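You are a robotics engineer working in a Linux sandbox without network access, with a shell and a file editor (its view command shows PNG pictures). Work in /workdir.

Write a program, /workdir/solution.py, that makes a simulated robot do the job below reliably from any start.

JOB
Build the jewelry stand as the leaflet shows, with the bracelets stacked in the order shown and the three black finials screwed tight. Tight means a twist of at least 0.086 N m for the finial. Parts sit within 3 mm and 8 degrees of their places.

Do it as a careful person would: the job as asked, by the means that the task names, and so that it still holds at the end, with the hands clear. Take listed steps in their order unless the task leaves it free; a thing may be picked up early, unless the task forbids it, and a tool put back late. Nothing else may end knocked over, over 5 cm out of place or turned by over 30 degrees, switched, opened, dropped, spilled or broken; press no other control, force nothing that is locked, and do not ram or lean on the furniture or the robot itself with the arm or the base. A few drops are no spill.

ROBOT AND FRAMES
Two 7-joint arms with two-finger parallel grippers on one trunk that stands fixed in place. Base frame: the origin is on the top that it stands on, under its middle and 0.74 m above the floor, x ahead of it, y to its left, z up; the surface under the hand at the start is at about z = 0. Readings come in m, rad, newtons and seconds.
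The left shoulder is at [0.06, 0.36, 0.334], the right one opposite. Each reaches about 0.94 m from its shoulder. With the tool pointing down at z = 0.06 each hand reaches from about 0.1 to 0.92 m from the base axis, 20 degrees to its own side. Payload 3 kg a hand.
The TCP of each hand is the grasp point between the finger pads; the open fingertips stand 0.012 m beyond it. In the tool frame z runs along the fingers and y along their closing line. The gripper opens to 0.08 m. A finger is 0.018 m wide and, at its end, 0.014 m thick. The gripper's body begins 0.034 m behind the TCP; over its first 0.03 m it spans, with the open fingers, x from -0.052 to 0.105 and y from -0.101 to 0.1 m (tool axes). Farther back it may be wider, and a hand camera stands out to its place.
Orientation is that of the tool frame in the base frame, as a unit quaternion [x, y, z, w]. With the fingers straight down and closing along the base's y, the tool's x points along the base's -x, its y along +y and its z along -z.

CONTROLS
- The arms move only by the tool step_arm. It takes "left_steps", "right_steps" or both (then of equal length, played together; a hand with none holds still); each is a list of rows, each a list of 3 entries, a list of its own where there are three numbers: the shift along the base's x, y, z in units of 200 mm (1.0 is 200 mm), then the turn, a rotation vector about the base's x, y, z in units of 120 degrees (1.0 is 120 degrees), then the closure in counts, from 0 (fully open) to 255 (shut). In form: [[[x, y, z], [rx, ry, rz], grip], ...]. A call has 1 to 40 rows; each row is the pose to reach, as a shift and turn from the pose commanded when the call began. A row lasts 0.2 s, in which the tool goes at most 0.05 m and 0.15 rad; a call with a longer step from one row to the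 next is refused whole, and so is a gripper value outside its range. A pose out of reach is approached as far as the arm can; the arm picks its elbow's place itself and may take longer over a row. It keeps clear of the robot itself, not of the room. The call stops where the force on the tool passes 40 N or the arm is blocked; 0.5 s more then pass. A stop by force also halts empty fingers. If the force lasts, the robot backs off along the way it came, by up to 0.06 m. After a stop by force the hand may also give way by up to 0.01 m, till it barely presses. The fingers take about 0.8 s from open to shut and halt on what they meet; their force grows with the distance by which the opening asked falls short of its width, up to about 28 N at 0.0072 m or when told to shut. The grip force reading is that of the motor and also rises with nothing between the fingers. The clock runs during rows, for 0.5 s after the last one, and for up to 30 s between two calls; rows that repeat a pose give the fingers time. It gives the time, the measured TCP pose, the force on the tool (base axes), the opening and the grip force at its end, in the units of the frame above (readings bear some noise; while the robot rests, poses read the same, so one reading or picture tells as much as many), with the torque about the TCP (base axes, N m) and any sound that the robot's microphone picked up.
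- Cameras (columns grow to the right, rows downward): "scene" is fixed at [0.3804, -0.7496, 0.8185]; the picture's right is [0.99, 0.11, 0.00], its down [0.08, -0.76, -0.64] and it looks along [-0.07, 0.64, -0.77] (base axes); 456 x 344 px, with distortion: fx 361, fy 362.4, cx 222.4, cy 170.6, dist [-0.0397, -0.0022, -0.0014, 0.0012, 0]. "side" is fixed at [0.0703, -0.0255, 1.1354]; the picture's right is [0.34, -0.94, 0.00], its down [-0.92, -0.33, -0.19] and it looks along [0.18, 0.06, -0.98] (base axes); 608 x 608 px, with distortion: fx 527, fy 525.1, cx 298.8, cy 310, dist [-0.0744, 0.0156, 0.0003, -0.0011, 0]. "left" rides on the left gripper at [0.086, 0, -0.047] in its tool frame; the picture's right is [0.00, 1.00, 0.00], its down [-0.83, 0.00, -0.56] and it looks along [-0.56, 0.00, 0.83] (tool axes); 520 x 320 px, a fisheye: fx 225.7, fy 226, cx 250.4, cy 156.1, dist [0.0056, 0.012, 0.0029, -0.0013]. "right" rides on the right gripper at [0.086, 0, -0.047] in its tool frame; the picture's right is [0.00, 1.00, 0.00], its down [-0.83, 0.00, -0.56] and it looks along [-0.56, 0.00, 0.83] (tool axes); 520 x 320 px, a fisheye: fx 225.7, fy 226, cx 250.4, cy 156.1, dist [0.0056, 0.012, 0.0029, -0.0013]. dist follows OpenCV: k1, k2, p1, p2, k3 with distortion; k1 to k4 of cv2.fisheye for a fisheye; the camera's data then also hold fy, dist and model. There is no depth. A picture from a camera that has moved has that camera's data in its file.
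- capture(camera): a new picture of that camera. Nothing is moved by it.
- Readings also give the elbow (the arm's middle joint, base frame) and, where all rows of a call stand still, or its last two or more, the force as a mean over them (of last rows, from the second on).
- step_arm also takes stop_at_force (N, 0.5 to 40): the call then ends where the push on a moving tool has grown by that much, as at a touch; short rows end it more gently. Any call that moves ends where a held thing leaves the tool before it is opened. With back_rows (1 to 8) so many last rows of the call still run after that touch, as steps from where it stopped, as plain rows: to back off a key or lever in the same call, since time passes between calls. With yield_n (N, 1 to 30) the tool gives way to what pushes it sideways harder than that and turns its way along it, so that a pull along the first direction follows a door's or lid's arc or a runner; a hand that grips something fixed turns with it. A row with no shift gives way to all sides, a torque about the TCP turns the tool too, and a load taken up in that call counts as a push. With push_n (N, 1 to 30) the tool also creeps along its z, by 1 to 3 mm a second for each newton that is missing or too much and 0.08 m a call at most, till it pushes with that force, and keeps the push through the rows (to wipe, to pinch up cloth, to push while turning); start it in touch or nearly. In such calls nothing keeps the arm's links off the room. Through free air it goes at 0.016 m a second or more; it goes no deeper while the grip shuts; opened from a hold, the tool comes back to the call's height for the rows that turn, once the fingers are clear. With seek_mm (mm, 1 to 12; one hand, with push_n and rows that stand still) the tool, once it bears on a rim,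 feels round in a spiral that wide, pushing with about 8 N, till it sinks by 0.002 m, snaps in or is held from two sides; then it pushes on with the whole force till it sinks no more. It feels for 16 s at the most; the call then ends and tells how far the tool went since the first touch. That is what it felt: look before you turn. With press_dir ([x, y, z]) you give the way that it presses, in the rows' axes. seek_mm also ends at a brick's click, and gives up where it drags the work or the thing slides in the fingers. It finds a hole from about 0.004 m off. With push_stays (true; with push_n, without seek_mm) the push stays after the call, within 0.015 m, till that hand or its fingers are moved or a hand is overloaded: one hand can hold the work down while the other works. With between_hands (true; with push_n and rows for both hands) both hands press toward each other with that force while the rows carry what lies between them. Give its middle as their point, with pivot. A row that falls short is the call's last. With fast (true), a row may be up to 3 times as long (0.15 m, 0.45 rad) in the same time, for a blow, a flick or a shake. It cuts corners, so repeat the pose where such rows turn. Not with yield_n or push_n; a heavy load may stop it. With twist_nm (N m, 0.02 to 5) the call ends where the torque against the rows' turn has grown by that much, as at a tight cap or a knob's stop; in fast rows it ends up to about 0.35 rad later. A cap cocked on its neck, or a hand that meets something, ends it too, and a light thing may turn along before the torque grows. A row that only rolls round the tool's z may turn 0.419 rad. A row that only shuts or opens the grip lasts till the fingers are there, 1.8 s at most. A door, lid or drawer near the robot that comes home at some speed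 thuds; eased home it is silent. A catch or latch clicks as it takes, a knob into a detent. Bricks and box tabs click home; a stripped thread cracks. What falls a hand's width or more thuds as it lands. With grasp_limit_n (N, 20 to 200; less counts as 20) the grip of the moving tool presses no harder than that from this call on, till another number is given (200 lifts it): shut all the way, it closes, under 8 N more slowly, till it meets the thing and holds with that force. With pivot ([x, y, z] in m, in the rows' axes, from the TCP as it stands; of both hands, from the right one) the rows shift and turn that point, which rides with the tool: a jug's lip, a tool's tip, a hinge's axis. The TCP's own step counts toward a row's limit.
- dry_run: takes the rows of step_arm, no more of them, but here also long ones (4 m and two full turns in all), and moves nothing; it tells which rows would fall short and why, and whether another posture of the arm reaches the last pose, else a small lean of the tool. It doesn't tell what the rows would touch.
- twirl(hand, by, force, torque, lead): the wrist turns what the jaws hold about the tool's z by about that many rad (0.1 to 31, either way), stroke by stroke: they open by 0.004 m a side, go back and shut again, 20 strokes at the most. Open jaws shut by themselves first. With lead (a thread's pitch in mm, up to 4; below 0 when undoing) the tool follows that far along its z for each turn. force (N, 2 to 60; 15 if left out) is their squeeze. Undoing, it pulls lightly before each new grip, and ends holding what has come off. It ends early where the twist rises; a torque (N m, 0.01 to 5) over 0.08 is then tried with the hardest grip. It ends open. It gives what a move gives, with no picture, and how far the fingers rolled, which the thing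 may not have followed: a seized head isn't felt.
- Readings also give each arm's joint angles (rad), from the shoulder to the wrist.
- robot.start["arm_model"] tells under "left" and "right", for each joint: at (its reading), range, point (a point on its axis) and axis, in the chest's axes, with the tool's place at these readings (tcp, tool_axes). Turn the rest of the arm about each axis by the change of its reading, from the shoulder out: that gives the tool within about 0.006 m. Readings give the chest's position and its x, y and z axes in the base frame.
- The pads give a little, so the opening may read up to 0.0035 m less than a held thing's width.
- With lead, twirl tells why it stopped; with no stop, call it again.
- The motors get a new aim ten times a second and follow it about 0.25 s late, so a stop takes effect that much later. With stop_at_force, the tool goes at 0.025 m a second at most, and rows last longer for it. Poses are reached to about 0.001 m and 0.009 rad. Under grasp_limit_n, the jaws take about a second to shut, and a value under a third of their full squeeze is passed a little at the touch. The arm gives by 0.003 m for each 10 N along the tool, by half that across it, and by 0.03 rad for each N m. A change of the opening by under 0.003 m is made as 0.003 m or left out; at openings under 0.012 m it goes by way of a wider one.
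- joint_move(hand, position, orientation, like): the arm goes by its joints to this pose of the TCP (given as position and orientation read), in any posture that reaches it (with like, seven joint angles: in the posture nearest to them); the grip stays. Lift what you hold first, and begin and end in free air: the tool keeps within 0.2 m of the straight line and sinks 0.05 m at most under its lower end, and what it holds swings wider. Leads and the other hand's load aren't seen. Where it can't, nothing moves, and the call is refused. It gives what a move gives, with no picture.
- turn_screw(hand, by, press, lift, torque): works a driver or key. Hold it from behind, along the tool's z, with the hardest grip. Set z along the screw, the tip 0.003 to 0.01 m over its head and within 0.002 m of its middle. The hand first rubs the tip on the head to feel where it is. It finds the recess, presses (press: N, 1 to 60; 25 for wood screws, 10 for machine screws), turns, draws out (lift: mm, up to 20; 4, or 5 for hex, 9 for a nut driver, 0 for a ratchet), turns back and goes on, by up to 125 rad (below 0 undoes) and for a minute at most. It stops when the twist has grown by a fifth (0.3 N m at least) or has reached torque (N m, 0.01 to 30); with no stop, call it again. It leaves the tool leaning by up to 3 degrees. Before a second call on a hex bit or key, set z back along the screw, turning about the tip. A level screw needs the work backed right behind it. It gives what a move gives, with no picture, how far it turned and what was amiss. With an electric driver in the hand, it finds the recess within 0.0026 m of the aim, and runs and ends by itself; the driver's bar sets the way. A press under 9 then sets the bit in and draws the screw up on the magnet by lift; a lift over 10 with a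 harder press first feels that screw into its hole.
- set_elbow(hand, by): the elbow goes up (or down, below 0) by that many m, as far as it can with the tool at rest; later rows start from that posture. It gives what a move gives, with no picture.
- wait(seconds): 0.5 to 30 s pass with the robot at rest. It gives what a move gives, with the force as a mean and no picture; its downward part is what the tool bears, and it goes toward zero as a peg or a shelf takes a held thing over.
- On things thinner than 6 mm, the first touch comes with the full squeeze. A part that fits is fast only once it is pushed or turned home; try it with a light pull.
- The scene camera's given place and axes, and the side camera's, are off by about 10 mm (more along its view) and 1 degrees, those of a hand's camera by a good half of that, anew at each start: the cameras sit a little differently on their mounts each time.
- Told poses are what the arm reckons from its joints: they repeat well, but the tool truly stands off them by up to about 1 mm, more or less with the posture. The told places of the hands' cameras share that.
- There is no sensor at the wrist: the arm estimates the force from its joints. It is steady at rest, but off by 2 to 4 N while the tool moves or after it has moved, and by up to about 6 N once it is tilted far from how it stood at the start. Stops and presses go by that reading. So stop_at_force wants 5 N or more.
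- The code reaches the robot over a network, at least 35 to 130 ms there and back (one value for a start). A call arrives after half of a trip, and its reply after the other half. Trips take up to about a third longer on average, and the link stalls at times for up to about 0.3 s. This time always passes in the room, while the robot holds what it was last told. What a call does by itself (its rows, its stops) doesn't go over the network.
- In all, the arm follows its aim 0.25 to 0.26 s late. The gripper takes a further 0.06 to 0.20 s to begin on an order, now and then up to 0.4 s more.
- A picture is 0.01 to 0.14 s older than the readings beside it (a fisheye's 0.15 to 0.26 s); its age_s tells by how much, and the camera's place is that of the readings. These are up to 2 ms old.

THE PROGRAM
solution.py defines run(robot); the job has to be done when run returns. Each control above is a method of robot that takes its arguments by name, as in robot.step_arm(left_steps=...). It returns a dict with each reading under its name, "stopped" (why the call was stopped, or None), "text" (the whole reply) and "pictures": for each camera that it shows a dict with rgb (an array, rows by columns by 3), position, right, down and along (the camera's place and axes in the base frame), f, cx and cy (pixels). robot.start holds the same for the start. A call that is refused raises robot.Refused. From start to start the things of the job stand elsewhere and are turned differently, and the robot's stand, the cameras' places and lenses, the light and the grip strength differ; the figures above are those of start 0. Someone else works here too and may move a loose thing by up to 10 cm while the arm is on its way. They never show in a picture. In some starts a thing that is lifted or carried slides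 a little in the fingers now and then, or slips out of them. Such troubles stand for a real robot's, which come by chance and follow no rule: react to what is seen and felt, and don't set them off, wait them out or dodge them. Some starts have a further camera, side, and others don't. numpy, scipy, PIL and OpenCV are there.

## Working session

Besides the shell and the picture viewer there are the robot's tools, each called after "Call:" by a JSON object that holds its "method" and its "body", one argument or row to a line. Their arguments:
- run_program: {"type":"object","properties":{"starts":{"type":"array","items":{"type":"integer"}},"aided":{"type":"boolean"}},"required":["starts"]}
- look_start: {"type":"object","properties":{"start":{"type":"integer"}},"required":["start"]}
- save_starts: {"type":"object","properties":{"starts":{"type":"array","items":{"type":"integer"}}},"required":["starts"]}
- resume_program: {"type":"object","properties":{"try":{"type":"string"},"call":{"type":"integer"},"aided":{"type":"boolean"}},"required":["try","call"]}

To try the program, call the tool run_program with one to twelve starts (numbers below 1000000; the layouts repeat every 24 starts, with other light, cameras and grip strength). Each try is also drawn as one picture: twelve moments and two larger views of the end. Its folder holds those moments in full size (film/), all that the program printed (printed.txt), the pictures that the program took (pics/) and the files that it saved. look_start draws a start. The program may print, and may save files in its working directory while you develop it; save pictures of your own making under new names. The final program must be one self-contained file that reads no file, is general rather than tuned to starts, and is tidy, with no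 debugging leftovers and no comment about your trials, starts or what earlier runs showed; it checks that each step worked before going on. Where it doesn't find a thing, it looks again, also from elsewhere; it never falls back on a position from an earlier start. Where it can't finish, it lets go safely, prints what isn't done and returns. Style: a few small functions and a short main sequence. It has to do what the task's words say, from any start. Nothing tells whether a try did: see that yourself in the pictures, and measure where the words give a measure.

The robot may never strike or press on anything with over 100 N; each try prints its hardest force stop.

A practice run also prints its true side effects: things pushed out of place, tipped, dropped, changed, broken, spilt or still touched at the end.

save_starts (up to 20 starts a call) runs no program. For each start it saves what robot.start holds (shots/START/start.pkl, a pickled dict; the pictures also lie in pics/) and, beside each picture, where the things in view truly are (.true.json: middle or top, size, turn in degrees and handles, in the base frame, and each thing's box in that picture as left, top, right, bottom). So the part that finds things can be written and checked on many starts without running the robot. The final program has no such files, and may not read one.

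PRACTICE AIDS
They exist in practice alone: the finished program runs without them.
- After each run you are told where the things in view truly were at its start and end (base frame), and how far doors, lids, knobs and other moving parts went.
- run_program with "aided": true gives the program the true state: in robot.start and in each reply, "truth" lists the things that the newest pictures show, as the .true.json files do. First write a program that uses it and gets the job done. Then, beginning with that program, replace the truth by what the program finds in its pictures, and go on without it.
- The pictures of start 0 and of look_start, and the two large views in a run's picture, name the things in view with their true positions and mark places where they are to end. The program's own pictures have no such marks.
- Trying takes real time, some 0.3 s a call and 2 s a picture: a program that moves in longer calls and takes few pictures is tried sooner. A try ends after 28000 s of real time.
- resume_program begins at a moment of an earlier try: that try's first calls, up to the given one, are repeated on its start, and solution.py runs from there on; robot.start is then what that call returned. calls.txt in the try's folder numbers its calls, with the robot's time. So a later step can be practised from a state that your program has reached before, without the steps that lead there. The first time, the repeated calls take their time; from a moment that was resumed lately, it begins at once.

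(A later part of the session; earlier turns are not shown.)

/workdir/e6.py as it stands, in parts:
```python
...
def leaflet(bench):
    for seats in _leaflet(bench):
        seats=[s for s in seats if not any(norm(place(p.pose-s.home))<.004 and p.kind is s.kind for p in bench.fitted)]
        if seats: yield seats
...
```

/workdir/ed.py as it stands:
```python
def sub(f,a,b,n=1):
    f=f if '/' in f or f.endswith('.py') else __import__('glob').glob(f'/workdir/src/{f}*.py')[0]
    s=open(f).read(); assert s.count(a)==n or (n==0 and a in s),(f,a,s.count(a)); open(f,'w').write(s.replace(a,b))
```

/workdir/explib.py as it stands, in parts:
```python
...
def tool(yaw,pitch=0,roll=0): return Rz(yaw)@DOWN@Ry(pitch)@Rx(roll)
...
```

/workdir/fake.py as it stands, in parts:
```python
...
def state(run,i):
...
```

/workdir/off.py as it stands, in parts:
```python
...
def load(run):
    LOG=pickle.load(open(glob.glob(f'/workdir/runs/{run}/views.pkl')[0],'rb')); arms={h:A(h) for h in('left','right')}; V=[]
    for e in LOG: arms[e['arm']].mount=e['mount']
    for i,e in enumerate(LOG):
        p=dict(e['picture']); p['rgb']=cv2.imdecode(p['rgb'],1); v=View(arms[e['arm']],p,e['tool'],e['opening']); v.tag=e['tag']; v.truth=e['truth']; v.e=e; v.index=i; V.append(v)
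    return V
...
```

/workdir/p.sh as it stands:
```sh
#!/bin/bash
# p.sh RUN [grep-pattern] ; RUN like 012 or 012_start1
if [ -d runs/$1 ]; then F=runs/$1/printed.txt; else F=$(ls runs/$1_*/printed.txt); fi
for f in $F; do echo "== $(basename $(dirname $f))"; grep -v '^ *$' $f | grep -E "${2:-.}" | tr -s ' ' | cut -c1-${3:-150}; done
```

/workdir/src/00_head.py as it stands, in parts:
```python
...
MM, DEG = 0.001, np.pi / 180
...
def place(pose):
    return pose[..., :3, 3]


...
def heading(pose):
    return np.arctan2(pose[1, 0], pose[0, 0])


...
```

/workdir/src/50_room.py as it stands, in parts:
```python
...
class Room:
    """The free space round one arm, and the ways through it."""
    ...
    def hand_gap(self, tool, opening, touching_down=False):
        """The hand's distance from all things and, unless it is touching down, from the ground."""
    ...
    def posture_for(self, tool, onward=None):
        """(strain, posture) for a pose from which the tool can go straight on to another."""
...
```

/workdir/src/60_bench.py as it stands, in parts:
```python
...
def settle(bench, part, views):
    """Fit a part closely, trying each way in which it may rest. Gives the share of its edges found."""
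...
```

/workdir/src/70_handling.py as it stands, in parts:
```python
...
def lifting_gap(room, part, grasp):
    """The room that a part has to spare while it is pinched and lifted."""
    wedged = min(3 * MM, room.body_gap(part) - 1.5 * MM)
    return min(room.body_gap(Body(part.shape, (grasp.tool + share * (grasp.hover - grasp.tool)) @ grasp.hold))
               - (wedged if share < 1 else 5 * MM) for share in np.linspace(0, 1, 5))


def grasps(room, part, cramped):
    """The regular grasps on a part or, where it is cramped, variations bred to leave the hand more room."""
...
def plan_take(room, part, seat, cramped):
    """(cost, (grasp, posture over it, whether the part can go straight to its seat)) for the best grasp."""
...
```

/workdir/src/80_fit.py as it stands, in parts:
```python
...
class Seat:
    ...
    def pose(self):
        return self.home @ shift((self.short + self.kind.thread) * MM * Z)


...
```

Call:
{"method": "run_program", "body": {
  "starts": [24,25,26,27,28,29,30,31,33,34,39,40]
}}

```text
start 24: the program ran to its end; ended at 2215 s after 1213 calls; force stops 0; side effects: none; picture: runs/026_start24/film.png
truly, at the start (base frame, m): marble base middle [0.346, -0.05, 0.026], turned -90.0 degrees; bracelet column middle [0.404, -0.26, 0.042], turned -34.0 degrees; resin bracelet middle [0.218, -0.394, 0.014], turned 129.0 degrees; resin bracelet middle [0.198, -0.276, 0.012], turned 176.0 degrees; resin bracelet middle [0.479, -0.406, 0.014], turned -68.0 degrees; ring cone middle [0.399, 0.16, 0.035], turned -177.0 degrees; ring cone middle [0.447, -0.054, 0.035], turned 84.0 degrees; earring cup middle [0.464, -0.125, 0.015], turned -90.0 degrees; tall brass post middle [0.441, 0.205, 0.111], turned -90.0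 degrees; necklace bar middle [0.306, 0.36, 0.01], turned 42.0 degrees; medium brass post middle [0.441, 0.26, 0.091], turned -90.0 degrees; necklace bar middle [0.384, 0.299, 0.015], turned -84.0 degrees; short brass post middle [0.441, 0.15, 0.071], turned -90.0 degrees; necklace bar middle [0.197, -0.013, 0.013], turned 62.0 degrees; finial middle [0.213, 0.393, 0.012], turned 94.0 degrees; finial middle [0.209, 0.218, 0.016], turned -105.0 degrees
truly, at the end (base frame, m): marble base middle [0.347, -0.05, 0.026], turned -90.0 degrees; bracelet column middle [0.32, 0.038, 0.06], turned -19.0 degrees; resin bracelet middle [0.321, 0.039, 0.032], turned -64.0 degrees; resin bracelet middle [0.321, 0.039, 0.048], turned -62.0 degrees; resin bracelet middle [0.321, 0.038, 0.064], turned 79.0 degrees; ring cone middle [0.315, -0.086, 0.053], turned -70.0 degrees; ring cone middle [0.314, -0.038, 0.053], turned 125.0 degrees; earring cup middle [0.32, -0.147, 0.027], turned -56.0 degrees; tall brass post middle [0.394, 0.04, 0.129], turned -90.0 degrees; necklace bar middle [0.395, 0.041, 0.223], turned 90.0 degrees; medium brass post middle [0.395, -0.05, 0.109], turned 177.0 degrees; necklace bar middle [0.394, -0.14, 0.143], turned 84.0 degrees; short brass post middle [0.394, -0.14, 0.089], turned -91.0 degrees; necklace bar middle [0.394, -0.05, 0.183], turned 87.0 degrees; finial middle [0.395, -0.05, 0.195], turned -14.0 degrees; finial middle [0.452, -0.179, 0.018], turned -67.0 degrees

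start 25: the program ran to its end; ended at 1970 s after 1063 calls; force stops 0; side effects: none; picture: runs/026_start25/film.png
truly, at the start (base frame, m): marble base middle [0.346, -0.05, 0.026], turned -90.0 degrees; bracelet column middle [0.46, -0.202, 0.042], turned 9.0 degrees; resin bracelet middle [0.211, -0.428, 0.012], turned -135.0 degrees; resin bracelet middle [0.237, -0.282, 0.014], turned -153.0 degrees; resin bracelet middle [0.357, -0.411, 0.014], turned -35.0 degrees; ring cone middle [0.479, 0.069, 0.035], turned -19.0 degrees; ring cone middle [0.374, -0.254, 0.035], turned 9.0 degrees; earring cup middle [0.464, -0.125, 0.015], turned -90.0 degrees; tall brass post middle [0.441, 0.205, 0.111], turned -90.0 degrees; necklace bar middle [0.466, 0.353, 0.015], turned -100.0 degrees; medium brass post middle [0.441, 0.26, 0.091], turned -90.0 degrees; necklace bar middle [0.187, 0.341, 0.009], turned 81.0 degrees; short brass post middle [0.441, 0.15, 0.071], turned -90.0 degrees; necklace bar middle [0.198, 0.007, 0.012], turned -108.0 degrees; finial middle [0.257, 0.198, 0.018], turned 93.0 degrees; finial middle [0.332, 0.395, 0.012], turned 177.0 degrees
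truly, at the end (base frame, m): marble base middle [0.346, -0.05, 0.026], turned -90.0 degrees; bracelet column middle [0.32, 0.038, 0.06], turned 96.0 degrees; resin bracelet middle [0.321, 0.039, 0.032], turned -106.0 degrees; resin bracelet middle [0.32, 0.038, 0.048], turned -11.0 degrees; resin bracelet middle [0.32, 0.038, 0.064], turned 25.0 degrees; ring cone middle [0.314, -0.086, 0.053], turned 52.0 degrees; ring cone middle [0.314, -0.038, 0.053], turned -16.0 degrees; earring cup middle [0.319, -0.148, 0.027], turned -45.0 degrees; tall brass post middle [0.394, 0.04, 0.129], turned -88.0 degrees; necklace bar middle [0.394, -0.14, 0.143], turned 87.0 degrees; medium brass post middle [0.394, -0.05, 0.109], turned -179.0 degrees; necklace bar middle [0.395, 0.04, 0.223], turned 91.0 degrees; short brass post middle [0.394, -0.14, 0.089], turned -88.0 degrees; necklace bar middle [0.395, -0.05, 0.183], turned 90.0 degrees; finial middle [0.394, -0.14, 0.155], turned 66.0 degrees; finial middle [0.394, 0.04, 0.235], turned -99.0 degrees

start 26: the program ran to its end; ended at 771 s after 485 calls; force stops 0; side effects: none; picture: runs/026_start26/film.png
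truly, at the start (base frame, m): marble base middle [0.346, -0.05, 0.026], turned -90.0 degrees; bracelet column middle [0.456, -0.27, 0.042], turned -21.0 degrees; resin bracelet middle [0.275, -0.397, 0.014], turned -32.0 degrees; resin bracelet middle [0.286, -0.265, 0.014], turned -90.0 degrees; resin bracelet middle [0.457, -0.392, 0.014], turned -136.0 degrees; ring cone middle [0.401, 0.15, 0.035], turned -129.0 degrees; ring cone middle [0.485, 0.088, 0.035], turned 102.0 degrees; earring cup middle [0.464, -0.125, 0.015], turned -90.0 degrees; tall brass post middle [0.441, 0.205, 0.111], turned -90.0 degrees; necklace bar middle [0.469, 0.31, 0.015], turned 167.0 degrees; medium brass post middle [0.441, 0.26, 0.091], turned -90.0 degrees; necklace bar middle [0.239, 0.368, 0.01], turned 45.0 degrees; short brass post middle [0.441, 0.15, 0.071], turned -90.0 degrees; necklace bar middle [0.356, 0.19, 0.023], turned -90.0 degrees; finial middle [0.21, 0.149, 0.016], turned -3.0 degrees; finial middle [0.249, 0.099, 0.018], turned 96.0 degrees
truly, at the end (base frame, m): marble base middle [0.346, -0.05, 0.026], turned -90.0 degrees; bracelet column middle [0.32, 0.038, 0.06], turned -2.0 degrees; resin bracelet middle [0.41, -0.276, 0.023], turned -82.0 degrees; resin bracelet middle [0.362, -0.322, 0.014], turned -89.0 degrees; resin bracelet middle [0.457, -0.392, 0.014], turned -136.0 degrees; ring cone middle [0.314, -0.086, 0.053], turned -34.0 degrees; ring cone middle [0.314, -0.038, 0.053], turned 161.0 degrees; earring cup middle [0.318, -0.148, 0.027], turned -59.0 degrees; tall brass post middle [0.441, 0.205, 0.111], turned -90.0 degrees; necklace bar middle [0.469, 0.31, 0.015], turned 167.0 degrees; medium brass post middle [0.441, 0.26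, 0.091], turned -90.0 degrees; necklace bar middle [0.239, 0.368, 0.01], turned 45.0 degrees; short brass post middle [0.441, 0.15, 0.071], turned -90.0 degrees; necklace bar middle [0.356, 0.19, 0.023], turned -90.0 degrees; finial middle [0.21, 0.149, 0.016], turned -3.0 degrees; finial middle [0.249, 0.099, 0.018], turned 96.0 degrees

start 27: the program ran to its end; ended at 1538 s after 845 calls; force stops 0; side effects: none; picture: runs/026_start27/film.png
truly, at the start (base frame, m): marble base middle [0.3, 0.041, 0.026], turned -76.0 degrees; bracelet column middle [0.394, -0.161, 0.042], turned 121.0 degrees; resin bracelet middle [0.181, -0.235, 0.011], turned -59.0 degrees; resin bracelet middle [0.286, -0.165, 0.014], turned -90.0 degrees; resin bracelet middle [0.337, -0.376, 0.012], turned -96.0 degrees; ring cone middle [0.473, 0.143, 0.035], turned -136.0 degrees; ring cone middle [0.46, 0.064, 0.035], turned -112.0 degrees; earring cup middle [0.464, -0.025, 0.015], turned -90.0 degrees; tall brass post middle [0.441, 0.305, 0.111], turned -90.0 degrees; necklace bar middle [0.329, 0.485, 0.013], turned -64.0 degrees; medium brass post middle [0.441, 0.36, 0.091], turned -90.0 degrees; necklace bar middle [0.339, 0.294, 0.023], turned 134.0 degrees; short brass post middle [0.441, 0.25, 0.071], turned -90.0 degrees; necklace bar middle [0.199, 0.263, 0.009], turned -86.0 degrees; finial middle [0.409, 0.437, 0.018], turned 40.0 degrees; finial middle [0.461, 0.442, 0.018], turned -85.0 degrees
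truly, at the end (base frame, m): marble base middle [0.3, 0.041, 0.026], turned -76.0 degrees; bracelet column middle [0.254, 0.12, 0.06], turned 110.0 degrees; resin bracelet middle [0.253, 0.121, 0.032], turned -130.0 degrees; resin bracelet middle [0.252, 0.12, 0.048], turned 118.0 degrees; resin bracelet middle [0.254, 0.121, 0.064], turned -36.0 degrees; ring cone middle [0.277, -0.002, 0.053], turned 177.0 degrees; ring cone middle [0.266, 0.045, 0.053], turned 155.0 degrees; earring cup middle [0.296, -0.061, 0.027], turned -165.0 degrees; tall brass post middle [0.325, 0.14, 0.128], turned -164.0 degrees; necklace bar middle [0.346, 0.052, 0.183], turned 104.0 degrees; medium brass post middle [0.346, 0.052, 0.108], turned -165.0 degrees; necklace bar middle [0.368, -0.035, 0.143], turned 101.0 degrees; short brass post middle [0.368, -0.035, 0.088], turned -164.0 degrees; necklace bar middle [0.325, 0.14, 0.223], turned 104.0 degrees; finial middle [0.346, 0.052, 0.195], turned -160.0 degrees; finial middle [0.368, -0.035, 0.155], turned -29.0 degrees

start 28: the program ran to its end; ended at 1943 s after 1057 calls; force stops 0; side effects: none; picture: runs/026_start28/film.png
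truly, at the start (base frame, m): marble base middle [0.346, 0.05, 0.026], turned -90.0 degrees; bracelet column middle [0.423, -0.175, 0.042], turned -4.0 degrees; resin bracelet middle [0.201, -0.307, 0.012], turned -153.0 degrees; resin bracelet middle [0.233, -0.191, 0.014], turned 156.0 degrees; resin bracelet middle [0.408, -0.314, 0.014], turned 140.0 degrees; ring cone middle [0.479, 0.26, 0.035], turned -148.0 degrees; ring cone middle [0.466, 0.195, 0.035], turned 0.0 degrees; earring cup middle [0.464, -0.025, 0.015], turned -90.0 degrees; tall brass post middle [0.441, 0.305, 0.111], turned -90.0 degrees; necklace bar middle [0.316, 0.48, 0.012], turned 145.0 degrees; medium brass post middle [0.441, 0.36, 0.091], turned -90.0 degrees; necklace bar middle [0.48, 0.357, 0.015], turned 101.0 degrees; short brass post middle [0.441, 0.25, 0.071], turned -90.0 degrees; necklace bar middle [0.329, 0.354, 0.02], turned -59.0 degrees; finial middle [0.405, 0.343, 0.018], turned 148.0 degrees; finial middle [0.249, 0.305, 0.018], turned -166.0 degrees
truly, at the end (base frame, m): marble base middle [0.347, 0.05, 0.026], turned -90.0 degrees; bracelet column middle [0.32, 0.138, 0.06], turned -139.0 degrees; resin bracelet middle [0.321, 0.138, 0.032], turned -96.0 degrees; resin bracelet middle [0.321, 0.138, 0.048], turned 6.0 degrees; resin bracelet middle [0.321, 0.138, 0.064], turned -159.0 degrees; ring cone middle [0.315, 0.014, 0.053], turned -70.0 degrees; ring cone middle [0.315, 0.062, 0.053], turned 72.0 degrees; earring cup middle [0.32, -0.048, 0.027], turned -76.0 degrees; tall brass post middle [0.395, 0.14, 0.129], turned 91.0 degrees; necklace bar middle [0.395, -0.04, 0.143], turned -90.0 degrees; medium brass post middle [0.395, 0.05, 0.109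], turned -179.0 degrees; necklace bar middle [0.395, 0.05, 0.183], turned -90.0 degrees; short brass post middle [0.395, -0.04, 0.089], turned -178.0 degrees; necklace bar middle [0.395, 0.14, 0.223], turned 90.0 degrees; finial middle [0.395, -0.04, 0.155], turned 60.0 degrees; finial middle [0.395, 0.05, 0.195], turned 176.0 degrees

start 29: the program ran to its end; ended at 1637 s after 937 calls; force stops 0; side effects: none; picture: runs/026_start29/film.png
truly, at the start (base frame, m): marble base middle [0.346, -0.05, 0.026], turned -90.0 degrees; bracelet column middle [0.467, -0.212, 0.042], turned 108.0 degrees; resin bracelet middle [0.225, -0.391, 0.014], turned -36.0 degrees; resin bracelet middle [0.224, -0.259, 0.014], turned -53.0 degrees; resin bracelet middle [0.354, -0.347, 0.014], turned -90.0 degrees; ring cone middle [0.454, -0.04, 0.035], turned -145.0 degrees; ring cone middle [0.308, -0.224, 0.035], turned 98.0 degrees; earring cup middle [0.464, -0.125, 0.015], turned -90.0 degrees; tall brass post middle [0.441, 0.205, 0.111], turned -90.0 degrees; necklace bar middle [0.226, 0.231, 0.019], turned -160.0 degrees; medium brass post middle [0.441, 0.26, 0.091], turned -90.0 degrees; necklace bar middle [0.196, 0.114, 0.012], turned -73.0 degrees; short brass post middle [0.441, 0.15, 0.071], turned -90.0 degrees; necklace bar middle [0.245, 0.322, 0.015], turned -125.0 degrees; finial middle [0.328, 0.363, 0.012], turned -161.0 degrees; finial middle [0.401, 0.207, 0.018], turned 66.0 degrees
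truly, at the end (base frame, m): marble base middle [0.345, -0.05, 0.026], turned -90.0 degrees; bracelet column middle [0.319, 0.038, 0.06], turned 139.0 degrees; resin bracelet middle [0.32, 0.038, 0.032], turned 20.0 degrees; resin bracelet middle [0.32, 0.038, 0.048], turned 12.0 degrees; resin bracelet middle [0.319, 0.039, 0.064], turned -46.0 degrees; ring cone middle [0.313, -0.038, 0.053], turned -73.0 degrees; ring cone middle [0.314, -0.087, 0.053], turned -82.0 degrees; earring cup middle [0.319, -0.148, 0.027], turned -60.0 degrees; tall brass post middle [0.393, 0.04, 0.129], turned -88.0 degrees; necklace bar middle [0.394, -0.05, 0.183], turned 90.0 degrees; medium brass post middle [0.393, -0.05, 0.109], turned -178.0 degrees; necklace bar middle [0.394, -0.14, 0.143], turned 90.0 degrees; short brass post middle [0.394, -0.14, 0.089], turned -177.0 degrees; necklace bar middle [0.393, 0.04, 0.223], turned 88.0 degrees; finial middle [0.394, -0.14, 0.155], turned -42.0 degrees; finial middle [0.393, -0.05, 0.195], turned -177.0 degrees

start 30: the program ran to its end; ended at 1792 s after 941 calls; force stops 0; side effects: none; picture: runs/026_start30/film.png
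truly, at the start (base frame, m): marble base middle [0.252, 0.108, 0.026], turned 90.0 degrees; bracelet column middle [0.407, -0.121, 0.042], turned 178.0 degrees; resin bracelet middle [0.236, -0.23, 0.014], turned -90.0 degrees; resin bracelet middle [0.11, -0.215, 0.008], turned -92.0 degrees; resin bracelet middle [0.332, -0.221, 0.014], turned -173.0 degrees; ring cone middle [0.43, 0.252, 0.035], turned 11.0 degrees; ring cone middle [0.302, -0.11, 0.035], turned 166.0 degrees; earring cup middle [0.389, -0.001, 0.015], turned -122.0 degrees; tall brass post middle [0.391, 0.355, 0.111], turned -90.0 degrees; necklace bar middle [0.301, 0.551, 0.009], turned -178.0 degrees; medium brass post middle [0.391, 0.41, 0.091], turned -90.0 degrees; necklace bar middle [0.296, 0.362, 0.021], turned 31.0 degrees; short brass post middle [0.391, 0.3, 0.071], turned -90.0 degrees; necklace bar middle [0.461, 0.463, 0.009], turned -98.0 degrees; finial middle [0.193, 0.55, 0.012], turned 11.0 degrees; finial middle [0.379, 0.472, 0.018], turned -80.0 degrees
truly, at the end (base frame, m): marble base middle [0.252, 0.108, 0.026], turned 90.0 degrees; bracelet column middle [0.278, 0.02, 0.06], turned -150.0 degrees; resin bracelet middle [0.277, 0.02, 0.032], turned 61.0 degrees; resin bracelet middle [0.278, 0.021, 0.048], turned -127.0 degrees; resin bracelet middle [0.278, 0.021, 0.064], turned 51.0 degrees; ring cone middle [0.284, 0.144, 0.053], turned -31.0 degrees; ring cone middle [0.284, 0.096, 0.053], turned 11.0 degrees; earring cup middle [0.281, 0.207, 0.027], turned -80.0 degrees; tall brass post middle [0.204, 0.018, 0.129], turned -178.0 degrees; necklace bar middle [0.205, 0.198, 0.143], turned 90.0 degrees; medium brass post middle [0.204, 0.109, 0.109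], turned -179.0 degrees; necklace bar middle [0.203, 0.019, 0.223], turned 88.0 degrees; short brass post middle [0.205, 0.198, 0.089], turned -178.0 degrees; necklace bar middle [0.204, 0.109, 0.183], turned 90.0 degrees; finial middle [0.204, 0.109, 0.195], turned 17.0 degrees; finial middle [0.205, 0.198, 0.155], turned -150.0 degrees

start 31: the program ran to its end; ended at 1720 s after 933 calls; force stops 0; side effects: none; picture: runs/026_start31/film.png
truly, at the start (base frame, m): marble base middle [0.346, 0.0, 0.026], turned -90.0 degrees; bracelet column middle [0.386, -0.198, 0.042], turned 130.0 degrees; resin bracelet middle [0.242, -0.347, 0.014], turned 60.0 degrees; resin bracelet middle [0.127, -0.211, 0.008], turned 59.0 degrees; resin bracelet middle [0.43, -0.361, 0.014], turned -128.0 degrees; ring cone middle [0.402, 0.187, 0.035], turned 14.0 degrees; ring cone middle [0.451, 0.031, 0.035], turned -55.0 degrees; earring cup middle [0.308, -0.198, 0.015], turned 0.0 degrees; tall brass post middle [0.441, 0.255, 0.111], turned -90.0 degrees; necklace bar middle [0.483, 0.384, 0.015], turned -35.0 degrees; medium brass post middle [0.441, 0.31, 0.091], turned -90.0 degrees; necklace bar middle [0.228, -0.011, 0.015], turned -102.0 degrees; short brass post middle [0.441, 0.2, 0.071], turned -90.0 degrees; necklace bar middle [0.328, 0.421, 0.009], turned 173.0 degrees; finial middle [0.489, 0.239, 0.018], turned 67.0 degrees; finial middle [0.385, 0.354, 0.018], turned -159.0 degrees
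truly, at the end (base frame, m): marble base middle [0.347, 0.0, 0.026], turned -90.0 degrees; bracelet column middle [0.321, 0.088, 0.06], turned 148.0 degrees; resin bracelet middle [0.321, 0.088, 0.032], turned -75.0 degrees; resin bracelet middle [0.321, 0.086, 0.048], turned 132.0 degrees; resin bracelet middle [0.321, 0.088, 0.064], turned -64.0 degrees; ring cone middle [0.315, -0.036, 0.053], turned 103.0 degrees; ring cone middle [0.315, 0.011, 0.053], turned -131.0 degrees; earring cup middle [0.319, -0.099, 0.027], turned 80.0 degrees; tall brass post middle [0.395, 0.09, 0.129], turned -88.0 degrees; necklace bar middle [0.394, -0.09, 0.143], turned 88.0 degrees; medium brass post middle [0.394, 0.0, 0.109], turned -178.0 degrees; necklace bar middle [0.394, 0.0, 0.183], turned -92.0 degrees; short brass post middle [0.394, -0.09, 0.089], turned -178.0 degrees; necklace bar middle [0.395, 0.09, 0.223], turned 91.0 degrees; finial middle [0.394, 0.0, 0.195], turned -45.0 degrees; finial middle [0.394, -0.09, 0.155], turned 91.0 degrees

start 33: the program ran to its end; ended at 1710 s after 883 calls; force stops 0; side effects: none; picture: runs/026_start33/film.png
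truly, at the start (base frame, m): marble base middle [0.346, -0.05, 0.026], turned -90.0 degrees; bracelet column middle [0.466, -0.196, 0.042], turned -87.0 degrees; resin bracelet middle [0.198, -0.402, 0.012], turned 161.0 degrees; resin bracelet middle [0.264, -0.269, 0.014], turned 33.0 degrees; resin bracelet middle [0.401, -0.343, 0.014], turned -54.0 degrees; ring cone middle [0.452, 0.051, 0.035], turned 140.0 degrees; ring cone middle [0.399, 0.144, 0.035], turned 165.0 degrees; earring cup middle [0.46, -0.08, 0.015], turned -2.0 degrees; tall brass post middle [0.441, 0.205, 0.111], turned -90.0 degrees; necklace bar middle [0.222, 0.163, 0.015], turned -46.0 degrees; medium brass post middle [0.441, 0.26, 0.091], turned -90.0 degrees; necklace bar middle [0.48, 0.327, 0.015], turned 39.0 degrees; short brass post middle [0.441, 0.15, 0.071], turned -90.0 degrees; necklace bar middle [0.226, 0.045, 0.015], turned 79.0 degrees; finial middle [0.226, 0.388, 0.012], turned -73.0 degrees; finial middle [0.295, 0.247, 0.018], turned 78.0 degrees
truly, at the end (base frame, m): marble base middle [0.346, -0.05, 0.026], turned -90.0 degrees; bracelet column middle [0.32, 0.038, 0.06], turned -27.0 degrees; resin bracelet middle [0.32, 0.039, 0.032], turned 54.0 degrees; resin bracelet middle [0.32, 0.037, 0.048], turned 77.0 degrees; resin bracelet middle [0.32, 0.038, 0.064], turned -26.0 degrees; ring cone middle [0.313, -0.037, 0.053], turned -147.0 degrees; ring cone middle [0.313, -0.086, 0.053], turned -89.0 degrees; earring cup middle [0.317, -0.148, 0.027], turned 41.0 degrees; tall brass post middle [0.394, 0.04, 0.129], turned 91.0 degrees; necklace bar middle [0.394, -0.14, 0.143], turned -92.0 degrees; medium brass post middle [0.393, -0.05, 0.109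], turned -178.0 degrees; necklace bar middle [0.393, -0.05, 0.183], turned -91.0 degrees; short brass post middle [0.393, -0.14, 0.089], turned 92.0 degrees; necklace bar middle [0.394, 0.04, 0.223], turned -90.0 degrees; finial middle [0.393, -0.14, 0.155], turned 143.0 degrees; finial middle [0.394, 0.04, 0.235], turned -96.0 degrees

start 34: the program ran to its end; ended at 1677 s after 861 calls; force stops 0; side effects: none; picture: runs/026_start34/film.png
truly, at the start (base frame, m): marble base middle [0.243, -0.031, 0.026], turned 0.0 degrees; bracelet column middle [0.414, -0.319, 0.042], turned -96.0 degrees; resin bracelet middle [0.229, -0.454, 0.014], turned -90.0 degrees; resin bracelet middle [0.23, -0.339, 0.014], turned -90.0 degrees; resin bracelet middle [0.368, -0.511, 0.014], turned -136.0 degrees; ring cone middle [0.432, -0.05, 0.035], turned -176.0 degrees; ring cone middle [0.393, -0.133, 0.035], turned 78.0 degrees; earring cup middle [0.377, -0.233, 0.015], turned 18.0 degrees; tall brass post middle [0.386, 0.131, 0.111], turned -90.0 degrees; necklace bar middle [0.304, 0.274, 0.015], turned 87.0 degrees; medium brass post middle [0.386, 0.186, 0.091], turned -90.0 degrees; necklace bar middle [0.234, 0.32, 0.012], turned 67.0 degrees; short brass post middle [0.386, 0.076, 0.071], turned -90.0 degrees; necklace bar middle [0.347, 0.138, 0.015], turned -84.0 degrees; finial middle [0.372, 0.255, 0.018], turned 169.0 degrees; finial middle [0.188, 0.099, 0.018], turned 150.0 degrees
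truly, at the end (base frame, m): marble base middle [0.242, -0.031, 0.026], turned 0.0 degrees; bracelet column middle [0.155, -0.057, 0.06], turned -6.0 degrees; resin bracelet middle [0.155, -0.056, 0.032], turned 12.0 degrees; resin bracelet middle [0.155, -0.057, 0.048], turned 25.0 degrees; resin bracelet middle [0.154, -0.056, 0.064], turned -134.0 degrees; ring cone middle [0.279, -0.063, 0.053], turned -132.0 degrees; ring cone middle [0.231, -0.063, 0.053], turned -165.0 degrees; earring cup middle [0.341, -0.057, 0.027], turned 59.0 degrees; tall brass post middle [0.152, 0.017, 0.128], turned 3.0 degrees; necklace bar middle [0.332, 0.018, 0.143], turned 178.0 degrees; medium brass post middle [0.242, 0.017, 0.109], turned 93.0 degrees; necklace bar middle [0.242, 0.018, 0.183], turned 0.0 degrees; short brass post middle [0.332, 0.018, 0.089], turned -88.0 degrees; necklace bar middle [0.152, 0.017, 0.223], turned 178.0 degrees; finial middle [0.242, 0.017, 0.195], turned -49.0 degrees; finial middle [0.152, 0.017, 0.235], turned 77.0 degrees

start 39: the program ran to its end; ended at 1890 s after 1020 calls; force stops 0; side effects: none; picture: runs/026_start39/film.png
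truly, at the start (base frame, m): marble base middle [0.346, -0.05, 0.026], turned -90.0 degrees; bracelet column middle [0.417, -0.271, 0.042], turned 58.0 degrees; resin bracelet middle [0.219, -0.409, 0.014], turned 121.0 degrees; resin bracelet middle [0.236, -0.273, 0.014], turned 10.0 degrees; resin bracelet middle [0.343, -0.362, 0.014], turned 89.0 degrees; ring cone middle [0.455, 0.057, 0.035], turned 100.0 degrees; ring cone middle [0.447, 0.005, 0.035], turned -108.0 degrees; earring cup middle [0.464, -0.125, 0.015], turned -90.0 degrees; tall brass post middle [0.441, 0.205, 0.111], turned -90.0 degrees; necklace bar middle [0.217, 0.222, 0.018], turned -150.0 degrees; medium brass post middle [0.441, 0.26, 0.091], turned -90.0 degrees; necklace bar middle [0.235, 0.007, 0.015], turned 85.0 degrees; short brass post middle [0.441, 0.15, 0.071], turned -90.0 degrees; necklace bar middle [0.326, 0.19, 0.023], turned -120.0 degrees; finial middle [0.238, 0.397, 0.012], turned 34.0 degrees; finial middle [0.435, 0.365, 0.012], turned -5.0 degrees
truly, at the end (base frame, m): marble base middle [0.346, -0.05, 0.026], turned -90.0 degrees; bracelet column middle [0.32, 0.037, 0.06], turned -16.0 degrees; resin bracelet middle [0.32, 0.038, 0.032], turned 105.0 degrees; resin bracelet middle [0.32, 0.037, 0.048], turned 66.0 degrees; resin bracelet middle [0.32, 0.038, 0.064], turned 152.0 degrees; ring cone middle [0.314, -0.086, 0.053], turned 74.0 degrees; ring cone middle [0.314, -0.038, 0.053], turned -90.0 degrees; earring cup middle [0.318, -0.148, 0.027], turned -19.0 degrees; tall brass post middle [0.394, 0.04, 0.129], turned -90.0 degrees; necklace bar middle [0.394, -0.051, 0.183], turned -90.0 degrees; medium brass post middle [0.394, -0.05,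 0.109], turned -177.0 degrees; necklace bar middle [0.394, 0.04, 0.223], turned 90.0 degrees; short brass post middle [0.394, -0.14, 0.089], turned -88.0 degrees; necklace bar middle [0.394, -0.14, 0.143], turned 90.0 degrees; finial middle [0.394, 0.04, 0.235], turned -57.0 degrees; finial middle [0.394, -0.14, 0.155], turned -126.0 degrees

start 40: the program ran to its end; ended at 1851 s after 961 calls; force stops 0; side effects: none; picture: runs/026_start40/film.png
truly, at the start (base frame, m): marble base middle [0.349, 0.04, 0.026], turned -90.0 degrees; bracelet column middle [0.459, -0.179, 0.042], turned 162.0 degrees; resin bracelet middle [0.202, -0.324, 0.012], turned -155.0 degrees; resin bracelet middle [0.126, -0.156, 0.008], turned 80.0 degrees; resin bracelet middle [0.44, -0.309, 0.014], turned -71.0 degrees; ring cone middle [0.464, 0.155, 0.035], turned 48.0 degrees; ring cone middle [0.37, -0.126, 0.035], turned -96.0 degrees; earring cup middle [0.468, 0.038, 0.015], turned -93.0 degrees; tall brass post middle [0.444, 0.295, 0.111], turned -90.0 degrees; necklace bar middle [0.206, 0.039, 0.009], turned -89.0 degrees; medium brass post middle [0.444, 0.35, 0.091], turned -90.0 degrees; necklace bar middle [0.464, 0.429, 0.015], turned -122.0 degrees; short brass post middle [0.444, 0.24, 0.071], turned -90.0 degrees; necklace bar middle [0.201, 0.38, 0.01], turned -16.0 degrees; finial middle [0.489, 0.318, 0.018], turned -78.0 degrees; finial middle [0.287, 0.448, 0.015], turned -148.0 degrees
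truly, at the end (base frame, m): marble base middle [0.349, 0.041, 0.026], turned -90.0 degrees; bracelet column middle [0.323, 0.129, 0.06], turned -95.0 degrees; resin bracelet middle [0.322, 0.128, 0.032], turned -48.0 degrees; resin bracelet middle [0.323, 0.128, 0.048], turned -54.0 degrees; resin bracelet middle [0.324, 0.129, 0.064], turned -74.0 degrees; ring cone middle [0.317, 0.004, 0.053], turned 14.0 degrees; ring cone middle [0.317, 0.053, 0.053], turned -136.0 degrees; earring cup middle [0.321, -0.057, 0.027], turned -137.0 degrees; tall brass post middle [0.397, 0.13, 0.129], turned 92.0 degrees; necklace bar middle [0.397, 0.041, 0.183], turned 90.0 degrees; medium brass post middle [0.397, 0.041, 0.109], turned -178.0 degrees; necklace bar middle [0.397, -0.049, 0.143], turned 90.0 degrees; short brass post middle [0.397, -0.049, 0.089], turned -178.0 degrees; necklace bar middle [0.397, 0.13, 0.223], turned -89.0 degrees; finial middle [0.397, 0.041, 0.195], turned 151.0 degrees; finial middle [0.397, -0.049, 0.155], turned 93.0 degrees
```

```bash
cd /workdir; ./p.sh 026 'Trying|Not done|Traceback|!! short|##' 130 | sed 's/joints allow a turn[^|]*|//' | uniq -c | head -90
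```

```text
      1 == 026_start24
      1 Trying again: the finial slipped out of the fingers.
      1 Trying again: the finial cannot be gripped where it lies.
      1 Trying again: no finial is in sight and within reach.
      1 Trying again: the finial cannot be gripped where it lies.
      4 Trying again: no finial is in sight and within reach.
      1 Trying again: the finial cannot be gripped where it lies.
      1 Trying again: no finial is in sight and within reach.
      1 Trying again: the finial cannot be gripped where it lies.
      1 Trying again: no finial is in sight and within reach.
      1 Not done: the finial could not be fitted. Still to be fitted: finial.
      1 == 026_start25
      1 Trying again: the yellow bracelet slipped out of the fingers.
      1 Trying again: the bar slipped out of the fingers.
      2 Trying again: no bar is in sight and within reach.
      1 == 026_start26
      1 Trying again: the cup slipped out of the fingers.
      1 Not done: the red bracelet could not be fitted. Still to be fitted: red bracelet, yellow bracelet, teal bracelet, tall post, mediu
      1 == 026_start27
      1 Trying again: the column has moved.
      1 == 026_start28
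      1 Trying again: the bar slipped out of the fingers.
      1 Trying again: the finial slipped out of the fingers.
      1 == 026_start29
      1 == 026_start30
      1 == 026_start31
      1 Trying again: the bar has moved.
      1 == 026_start33
      1 == 026_start34
      1 == 026_start39
      1  ## right step_arm t332 v54 right  stopped in row 6 (right hand): the 
      1 Trying again: the red bracelet slipped out of the fingers.
      1 == 026_start40
      1 Trying again: the fingers met something on their way down to the teal bracelet.
```

```bash
cd /workdir && ./p.sh 026_start26 . 170 | sed -n '/^red/,$p' | grep -v 'base gain' | head -36
```

```text
red bracelet right [ 276.29 -397.93 14.94]
 settle v55 fit 0.74 lean 1.0 off flat 1.5 [ 274.45 -397.15 14.83]
 hover v57 sure 0.33 pitch -22
 gripped [ 0.31 -0.07 -0.4 -0.15 -0.02 0.26] [ 0. -0.8 0.2] 0.0758 False
 hold v58 fit 0.74 alt 0.54 w 75.8 [ 0.73 0.42 -0.94 0.04 -0.4 -0.02] 
 hold v59 fit 0.71 alt 0.50 w 75.8 [ 1.01 0.32 -1.05 0.08 -0.19 -0.03] 
 set down [ 407.79 -275.48 24.1 ] lean 0 9.797052154359124
red bracelet right [ 407.79 -275.48 14. ]
 settle v60 fit 0.84 lean 13.5 off flat 18.6 [ 405.09 -275.83 23.46]
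 hover v62 sure 0.54 pitch -0
 gripped [-0.49 -0.17 -0.36 -0.14 0.31 0.14] [-1.7 -1.5 -0.5] 0.0756 False
 hold v63 fit 0.81 alt 0.61 w 75.6 [ 0.09 0.43 -0.98 -0.1 0.57 0.03] 
 hold v64 fit 0.84 alt 0.77 w 75.6 [ 0.21 0.47 -1.04 -0.03 0.62 0.01] 
 set down [ 408.69 -276.03 31.52] lean 0 9.080117884154001
red bracelet right [ 408.69 -276.03 14. ]
 settle v65 fit 0.85 lean 13.4 off flat 18.5 [ 408.33 -277.11 23.47]
 hover v67 sure 0.53 pitch 0
 gripped [ 0.47 0.01 0.13 0.18 -0.42 0.02] [-0.6 -0.4 0.2] 0.0756 False
 hold v68 fit 0.81 alt 0.75 w 75.6 [ 0.16 0.55 0.04 -0.25 0.36 0.06] 
 hold v69 fit 0.81 alt 0.75 w 75.6 [ 0.24 0.61 -0.01 -0.24 0.39 0.06] 
 set down [ 407.81 -276.02 30.55] lean 0 9.780117884154004
red bracelet right [ 407.81 -276.02 14. ]
 settle v70 fit 0.78 lean 13.3 off flat 18.5 [ 407.19 -276.29 23.59]
 hover v72 sure 0.53 pitch -0
 gripped [ 0.31 -0.41 0.11 -0.2 0.17 -0.03] [ 0.2 -1. 0.5] 0.0757 False
 hold v73 fit 0.78 alt 0.73 w 75.7 [-0.14 0.44 0.23 -0.1 0.49 0.02] 
 hold v74 fit 0.80 alt 0.73 w 75.7 [-0.02 0.45 0.17 -0.09 0.54 0.02] 
 set down [ 407.34 -275.76 30.36] lean 1 9.580117884154006
red bracelet right [ 407.34 -275.76 14. ]
 settle v75 fit 0.80 lean 13.2 off flat 18.1 [ 408.18 -276.49 23.24]
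 hover v77 sure 0.55 pitch -0
 gripped [ 0.12 0.49 -0.14 -0.3 0.12 0.12] [-0.2 -1.3 1.4] 0.0758 False
 hold v78 fit 0.80 alt 0.74 w 75.8 [ 0.4 0.5 -0.19 -0.22 0.61 0.05] 
 hold v79 fit 0.80 alt 0.73 w 75.8 [ 0.55 0.54 -0.27 -0.25 0.71 0.06] 
 set down [ 408.14 -275.8 30.36] lean 1 9.180117884154004
red bracelet right [ 408.14 -275.8 14. ]
```

```bash
cd /workdir && ./p.sh 026_start24 . 150 | grep -v 'base gain' | grep -B7 -A12 'finial slipped' | cut -c1-150; ./p.sh 026_start25 . 150 | grep -v 'base gain' | grep -B4 -A12 'bar slipped'; grep -h 'set down' runs/02[146]_*/printed.txt | awk '{printf "%.0f\n",$NF}' | sort -n | uniq -c | tr '\n' ' '
```

```text
 hover v165 sure 0.27 pitch 0
 gripped [ 0. 0.13 0.4 0.12 -0.11 0.05] [-2.6 -0.4 2.1] 0.0224 False
 set down [ 407.38 -300.42 17.67] lean 0 -0.17702634742681328
finial right [ 407.38 -300.42 17.5 ]
 settle v168 fit 0.78 lean 2.0 off flat 0.8 [ 407.2 -300.51 17.19]
 hover v172 sure 0.57 pitch 0
 gripped [-0.6 0.41 0. -0.07 -0.09 0.18] [-0.8 -0.5 1.8] 0.0227 True
Trying again: the finial slipped out of the fingers.
 stock fini 0.35 fini 0.42
finial left [209.7 394.51 10.76]
 settle v180 fit 0.73 lean 2.1 off flat 0.9 [212.92 392.61 11.18]
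 hover v184 sure 0.27 pitch 44
 gripped [ 0.02 0.53 -0.2 -0.12 -0.21 0.04] [ 0. 1.6 -0.5] 0.0227 True
 carrier fit 0.78 [1.04 1.3 0. ] v186
 peck left 3.7 [ 1.5 1.8 -1.4] [ 0.25 -0.78 3.66 -0.09 0.16 0.14]
 peck left -0.5 [ 0.4 2.3 -1.6] [ 0.17 -0.65 -0.46 -0.17 0.09 0.11]
0.00 -0.01 0.00 -0.01 0.00 -0.01 0.00 0.00 0.14 0.15 0.00 -0.01 0.00 0.11 0.01 0.01 0.01 0.00 0.00 0.01 -0.01 0.00 0.00 0.01 0.01 0.17s 0.15s 0.10* 0.
finial right [ 454.8 -179.48 20.1 ]
 settle v188 fit 0.85 lean 85.0 off flat 24.5 [ 451.71 -178.54 18.21]
Trying again: the finial cannot be gripped where it lies.
bar left [186.11 339.5 9.84]
 settle v140 fit 0.53 lean 89.4 off flat 19.8 [187.38 341.08 10.88]
 hover v144 sure 0.35 pitch 45
 gripped [-0.41 0.38 -0.16 0.11 0.37 0.03] [ 4.5 0.9 -1.5] 0.0168 False
Trying again: the bar slipped out of the fingers.
 stock bar 0.16 fini 0.57 fini 0.56 fini 0.61
Trying again: no bar is in sight and within reach.
 stock fini 0.55 fini 0.60 fini 0.59
Trying again: no bar is in sight and within reach.
 stock fini 0.53 fini 0.58 fini 0.58
bar right [285.92 -54.66 37.64]
 settle v164 fit 0.59 lean 89.0 off flat 18.9 [285.69 -50.99 33.76]
 hover v168 sure 0.32 pitch 0
 gripped [-0.97 0.41 0.13 -0.11 0.12 0.32] [-0.8 1.3 0. ] 0.017 False
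 set down [ 458.84 -349.48 18.42] lean 89 -0.399213245494686
bar right [ 458.84 -349.48 18.42]
 settle v171 fit 0.54 lean 89.9 off flat 18.0 [ 458.4 -350.43 15.02]
     20 -1      30 -0      47 0       9 1       3 2       1 3       3 4       6 9       5 10 
```

```bash
cd /workdir && grep -h 'screw' runs/026_*/printed.txt | sed 's/ \+/ /g' | awk '{n=NF; s=""; for(i=(n>9?n-9:1);i<=n;i++) s=s" "$i; print n, s}' | cut -c1-100
```

```text
17  -0.09 -0.07 0.05s 0.25s 0.08* 0.40* 0.13* screw 1.5 -0.00
33  0.01 0.01 0.17s 0.15s 0.10* 0.12* 0.22* screw 1.5 0.76
16  0.03 0.00 -0.01 0.26s 0.23s 0.24* 0.15* screw 1.5 -0.00
32  0.01 0.01 0.05 0.26s 0.32s 0.32* 0.34* screw 1.5 0.21
32  0.03 0.02 0.02 0.22s 0.31s 0.41* 0.34* screw 1.5 -0.21
16  -0.01 0.07 0.00 0.27s 0.28s 0.26* 0.28* screw 1.5 -0.00
16  -0.01 0.07 0.03 0.13s 0.23s 0.20* 0.25* screw 1.5 -0.00
32  0.02 0.04 0.11 0.22s 0.14s 0.16* 0.19* screw 1.5 0.38
32  0.02 -0.01 0.01 0.27s 0.34s 0.32* 0.33* screw 1.5 0.21
32  0.00 0.01 0.01 0.24s 0.18s 0.20* 0.15* screw 1.5 0.58
16  0.01 -0.01 0.01 0.18s 0.15s 0.15* 0.15* screw 1.5 -0.00
16  0.01 0.01 0.00 0.25s 0.26s 0.26* 0.30* screw 1.5 -0.00
32  -0.01 0.02 0.03 0.25s 0.27s 0.25* 0.28* screw 1.5 0.21
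16  0.01 0.00 0.05 0.19s 0.25s 0.27* 0.27* screw 1.5 -0.00
16  0.02 0.01 0.05 0.21s 0.14s 0.23* 0.21* screw 1.5 -0.00
32  0.00 0.00 0.00 0.13s 0.08s 0.13* 0.11* screw 1.5 0.21
32  0.05 0.01 0.05 0.16s 0.11s 0.11* 0.13* screw 1.5 0.77
32  0.01 0.00 0.02 0.22s 0.30s 0.35* 0.32* screw 1.5 0.21
16  -0.01 0.04 0.04 0.20s 0.28s 0.36* 0.34* screw 1.5 -0.00
32  -0.01 -0.01 0.00 0.25s 0.26s 0.32* 0.33* screw 1.5 0.38
32  0.02 -0.04 -0.02 0.30s 0.30s 0.34* 0.29* screw 1.5 0.57
32  -0.02 0.01 0.01 0.21s 0.38s 0.33* 0.39* screw 1.5 0.38
32  0.00 0.02 0.04 0.15s 0.23s 0.30* 0.30* screw 1.5 -0.39
16  0.00 0.00 -0.02 0.27s 0.26s 0.26* 0.23* screw 1.5 -0.00
16  -0.02 0.02 -0.01 0.26s 0.33s 0.24* 0.29* screw 1.5 -0.00
32  -0.01 -0.01 -0.04 0.22s 0.17s 0.32* 0.27* screw 1.5 0.39
32  0.03 0.00 0.02 0.01s 0.13s 0.15* 0.16* screw 1.5 -0.38
16  0.01 -0.03 -0.02 0.18s 0.21s 0.23* 0.23* screw 1.5 -0.00
52  0.01* 0.17* -0.16* -0.13* -0.10* 0.16* 0.24* screw 1.5 0.58
32  0.06 -0.06 0.01 0.17s 0.41s 0.41* 0.46* screw 1.5 -0.21
16  0.01 0.09 0.18 0.26s 0.14s 0.20* 0.20* screw 1.5 -0.00
32  0.06 -0.03 0.01 0.14s -0.15s 0.31* 0.37* screw 1.5 0.58
```

```bash
cd /workdir && grep -l -- '-0.16\* -0.13\*' runs/026_*/printed.txt; grep -h -B4 -- '-0.16\* -0.13\*' runs/026_*/printed.txt | tr -s ' '; python3 - <<'E'
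from ed import sub
sub('70','if across < 0.45:','if across < 0.45 or kind.small:')
E
cat > t8.py <<'E'
from fake import *
np.set_printoptions(precision=2)
r,b=state('026_start24',191); seat=[s for st in leaflet(b) for s in st][-1]
p=[p for p in b.loose if p.kind.name=='finial'][0]; V=load('026_start24'); settle(b,p,V[188:192]); print(p.pose[:3,2],place(b.leaflets[0].pose))
for cr in (False,True):
    for a in b.arms:
        t=time.time(); c,pl=plan_take(Room(b,a,p,parked=True),p,seat,cr); print(cr,a.name,c,pl and (heading(pl[0].tool)/DEG,np.arcsin(pl[0].tool[2,0])/DEG,Room(b,a,p,parked=True).hand_gap(pl[0].tool,pl[0].opening,True)),'%.0f s'%(time.time()-t))
E
python3 t8.py
```

```text
runs/026_start39/printed.txt
 peck left 3.0 [ 2.6 -0.2 4. ] [ 0.29 -0.5 2.99 0. 0.1 -0.06]
 peck left 2.8 [ 2.1 -1.5 2.7] [-0.06 -0.48 2.79 0.01 0.06 0.09]
 peck left 3.0 [-0.5 1.1 3.3] [-0.13 -0.17 2.99 0.01 0.06 0.09]
 peck left -1.2 [ 2.4 -0.6 1.4] [ 0.17 0.37 -1.2 -0.06 -0.03 0.07]
0.04 0.03 0.00 0.02 -0.12 -0.01 0.01 0.01 0.00 0.00 0.07 -0.13 0.04 -0.16 0.05 0.00 0.02 -0.01 0.00 -0.01 0.01 0.01 0.03 0.05 0.03 0.30s 0.14s 0.02* 0.18* 0.07* 0.02* 0.10* 0.02* -0.23* -0.01* -0.14* 0.04* 0.08* 0.05* -0.04* -0.02* 0.14* 0.01* 0.17* -0.16* -0.13* -0.10* 0.16* 0.24* screw 1.5 0.58
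  settle v188 fit 0.85 lean 85.0 off flat 24.5 [ 451.71 -178.54   18.21]
[-0.87 -0.49  0.09] [ 0.52 -0.1   0.  ]
False left inf None 0 s
False right inf None 0 s
True left inf None 12 s
True right inf None 11 s
```

```bash
cd /workdir && cat > t8.py <<'E'
from fake import *
np.set_printoptions(precision=2)
r,b=state('026_start24',191); seat=[s for st in leaflet(b) for s in st][-1]
p=[p for p in b.loose if p.kind.name=='finial'][0]; V=load('026_start24'); settle(b,p,V[188:192]); del V
for a in b.arms[::-1]:
    room=Room(b,a,p,parked=True); G=[g for _,g in grasps(room,p,True)]
    R=[(room.hand_gap(g.tool,g.opening,True),room.hand_gap((g.tool+g.hover)/2,g.opening,True),room.hand_gap(g.hover,g.opening),lifting_gap(room,p,g),g) for g in G]
    R.sort(key=lambda x:-min(x[0],x[1],x[2]-.0035))
    for x in R[:5]: g=x[-1]; print(a.name,np.array(x[:4])*1000,'yaw %.0f pitch %.0f'%(heading(g.tool)/DEG,np.arcsin(g.tool[2,0])/DEG),place(g.hover-g.tool)*1000,room.posture_for(g.hover,g.tool)[0])
    R.sort(key=lambda x:-x[0])
    for x in R[:3]: g=x[-1]; print('  bottom',np.array(x[:4])*1000,'yaw %.0f pitch %.0f'%(heading(g.tool)/DEG,np.arcsin(g.tool[2,0])/DEG))
E
python3 t8.py
```

```text
  settle v188 fit 0.85 lean 85.0 off flat 24.5 [ 451.71 -178.54   18.21]
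right [ 1.77  3.67  6.66 21.05] yaw -47 pitch -13 [ 18.66 -20.22  47.62] 0.15053989055630157
right [ 0.93  3.26  4.75 21.05] yaw -47 pitch -12 [ 20.9  -22.29  45.73] 0.13014155991116017
right [ 0.86  1.84  5.73 21.05] yaw -50 pitch -11 [ 18.17 -21.77  47.12] 0.1425155042263928
right [ 0.82  6.58 13.39 21.05] yaw -46 pitch -9 [ 11.49 -12.04  52.42] 0.10304782592868356
right [ 0.76  3.88  6.54 21.05] yaw -48 pitch -12 [ 18.83 -20.7   47.35] 0.14064278342847314
  bottom [ 1.77  3.67  6.66 21.05] yaw -47 pitch -13
  bottom [ 0.93  3.26  4.75 21.05] yaw -47 pitch -12
  bottom [ 0.93  1.28  3.47 21.05] yaw -50 pitch -12
left [ 1.01  5.21 11.29 21.05] yaw -44 pitch -9 [ 13.45 -12.84  51.76] 0.0006101658894255291
left [ 0.55  4.15 11.15 21.05] yaw -51 pitch -12 [ 13.06 -16.18  50.92] 0.0022467686226586014
left [ 0.52  7.09 14.05 21.05] yaw -45 pitch -9 [ 12.59 -12.42  52.08] 0.0029339584622993797
left [ 0.52  2.33  7.41 21.05] yaw -53 pitch -13 [ 14.76 -19.39  49.31] 0.0006963242659412394
left [ 0.4   2.87  9.02 21.05] yaw -53 pitch -13 [ 13.06 -17.53  50.47] 0.0026869922687466907
  bottom [ 1.01  5.21 11.29 21.05] yaw -44 pitch -9
  bottom [ 0.75 -3.64 -6.68 21.05] yaw -53 pitch -12
  bottom [ 0.55  4.15 11.15 21.05] yaw -51 pitch -12
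```

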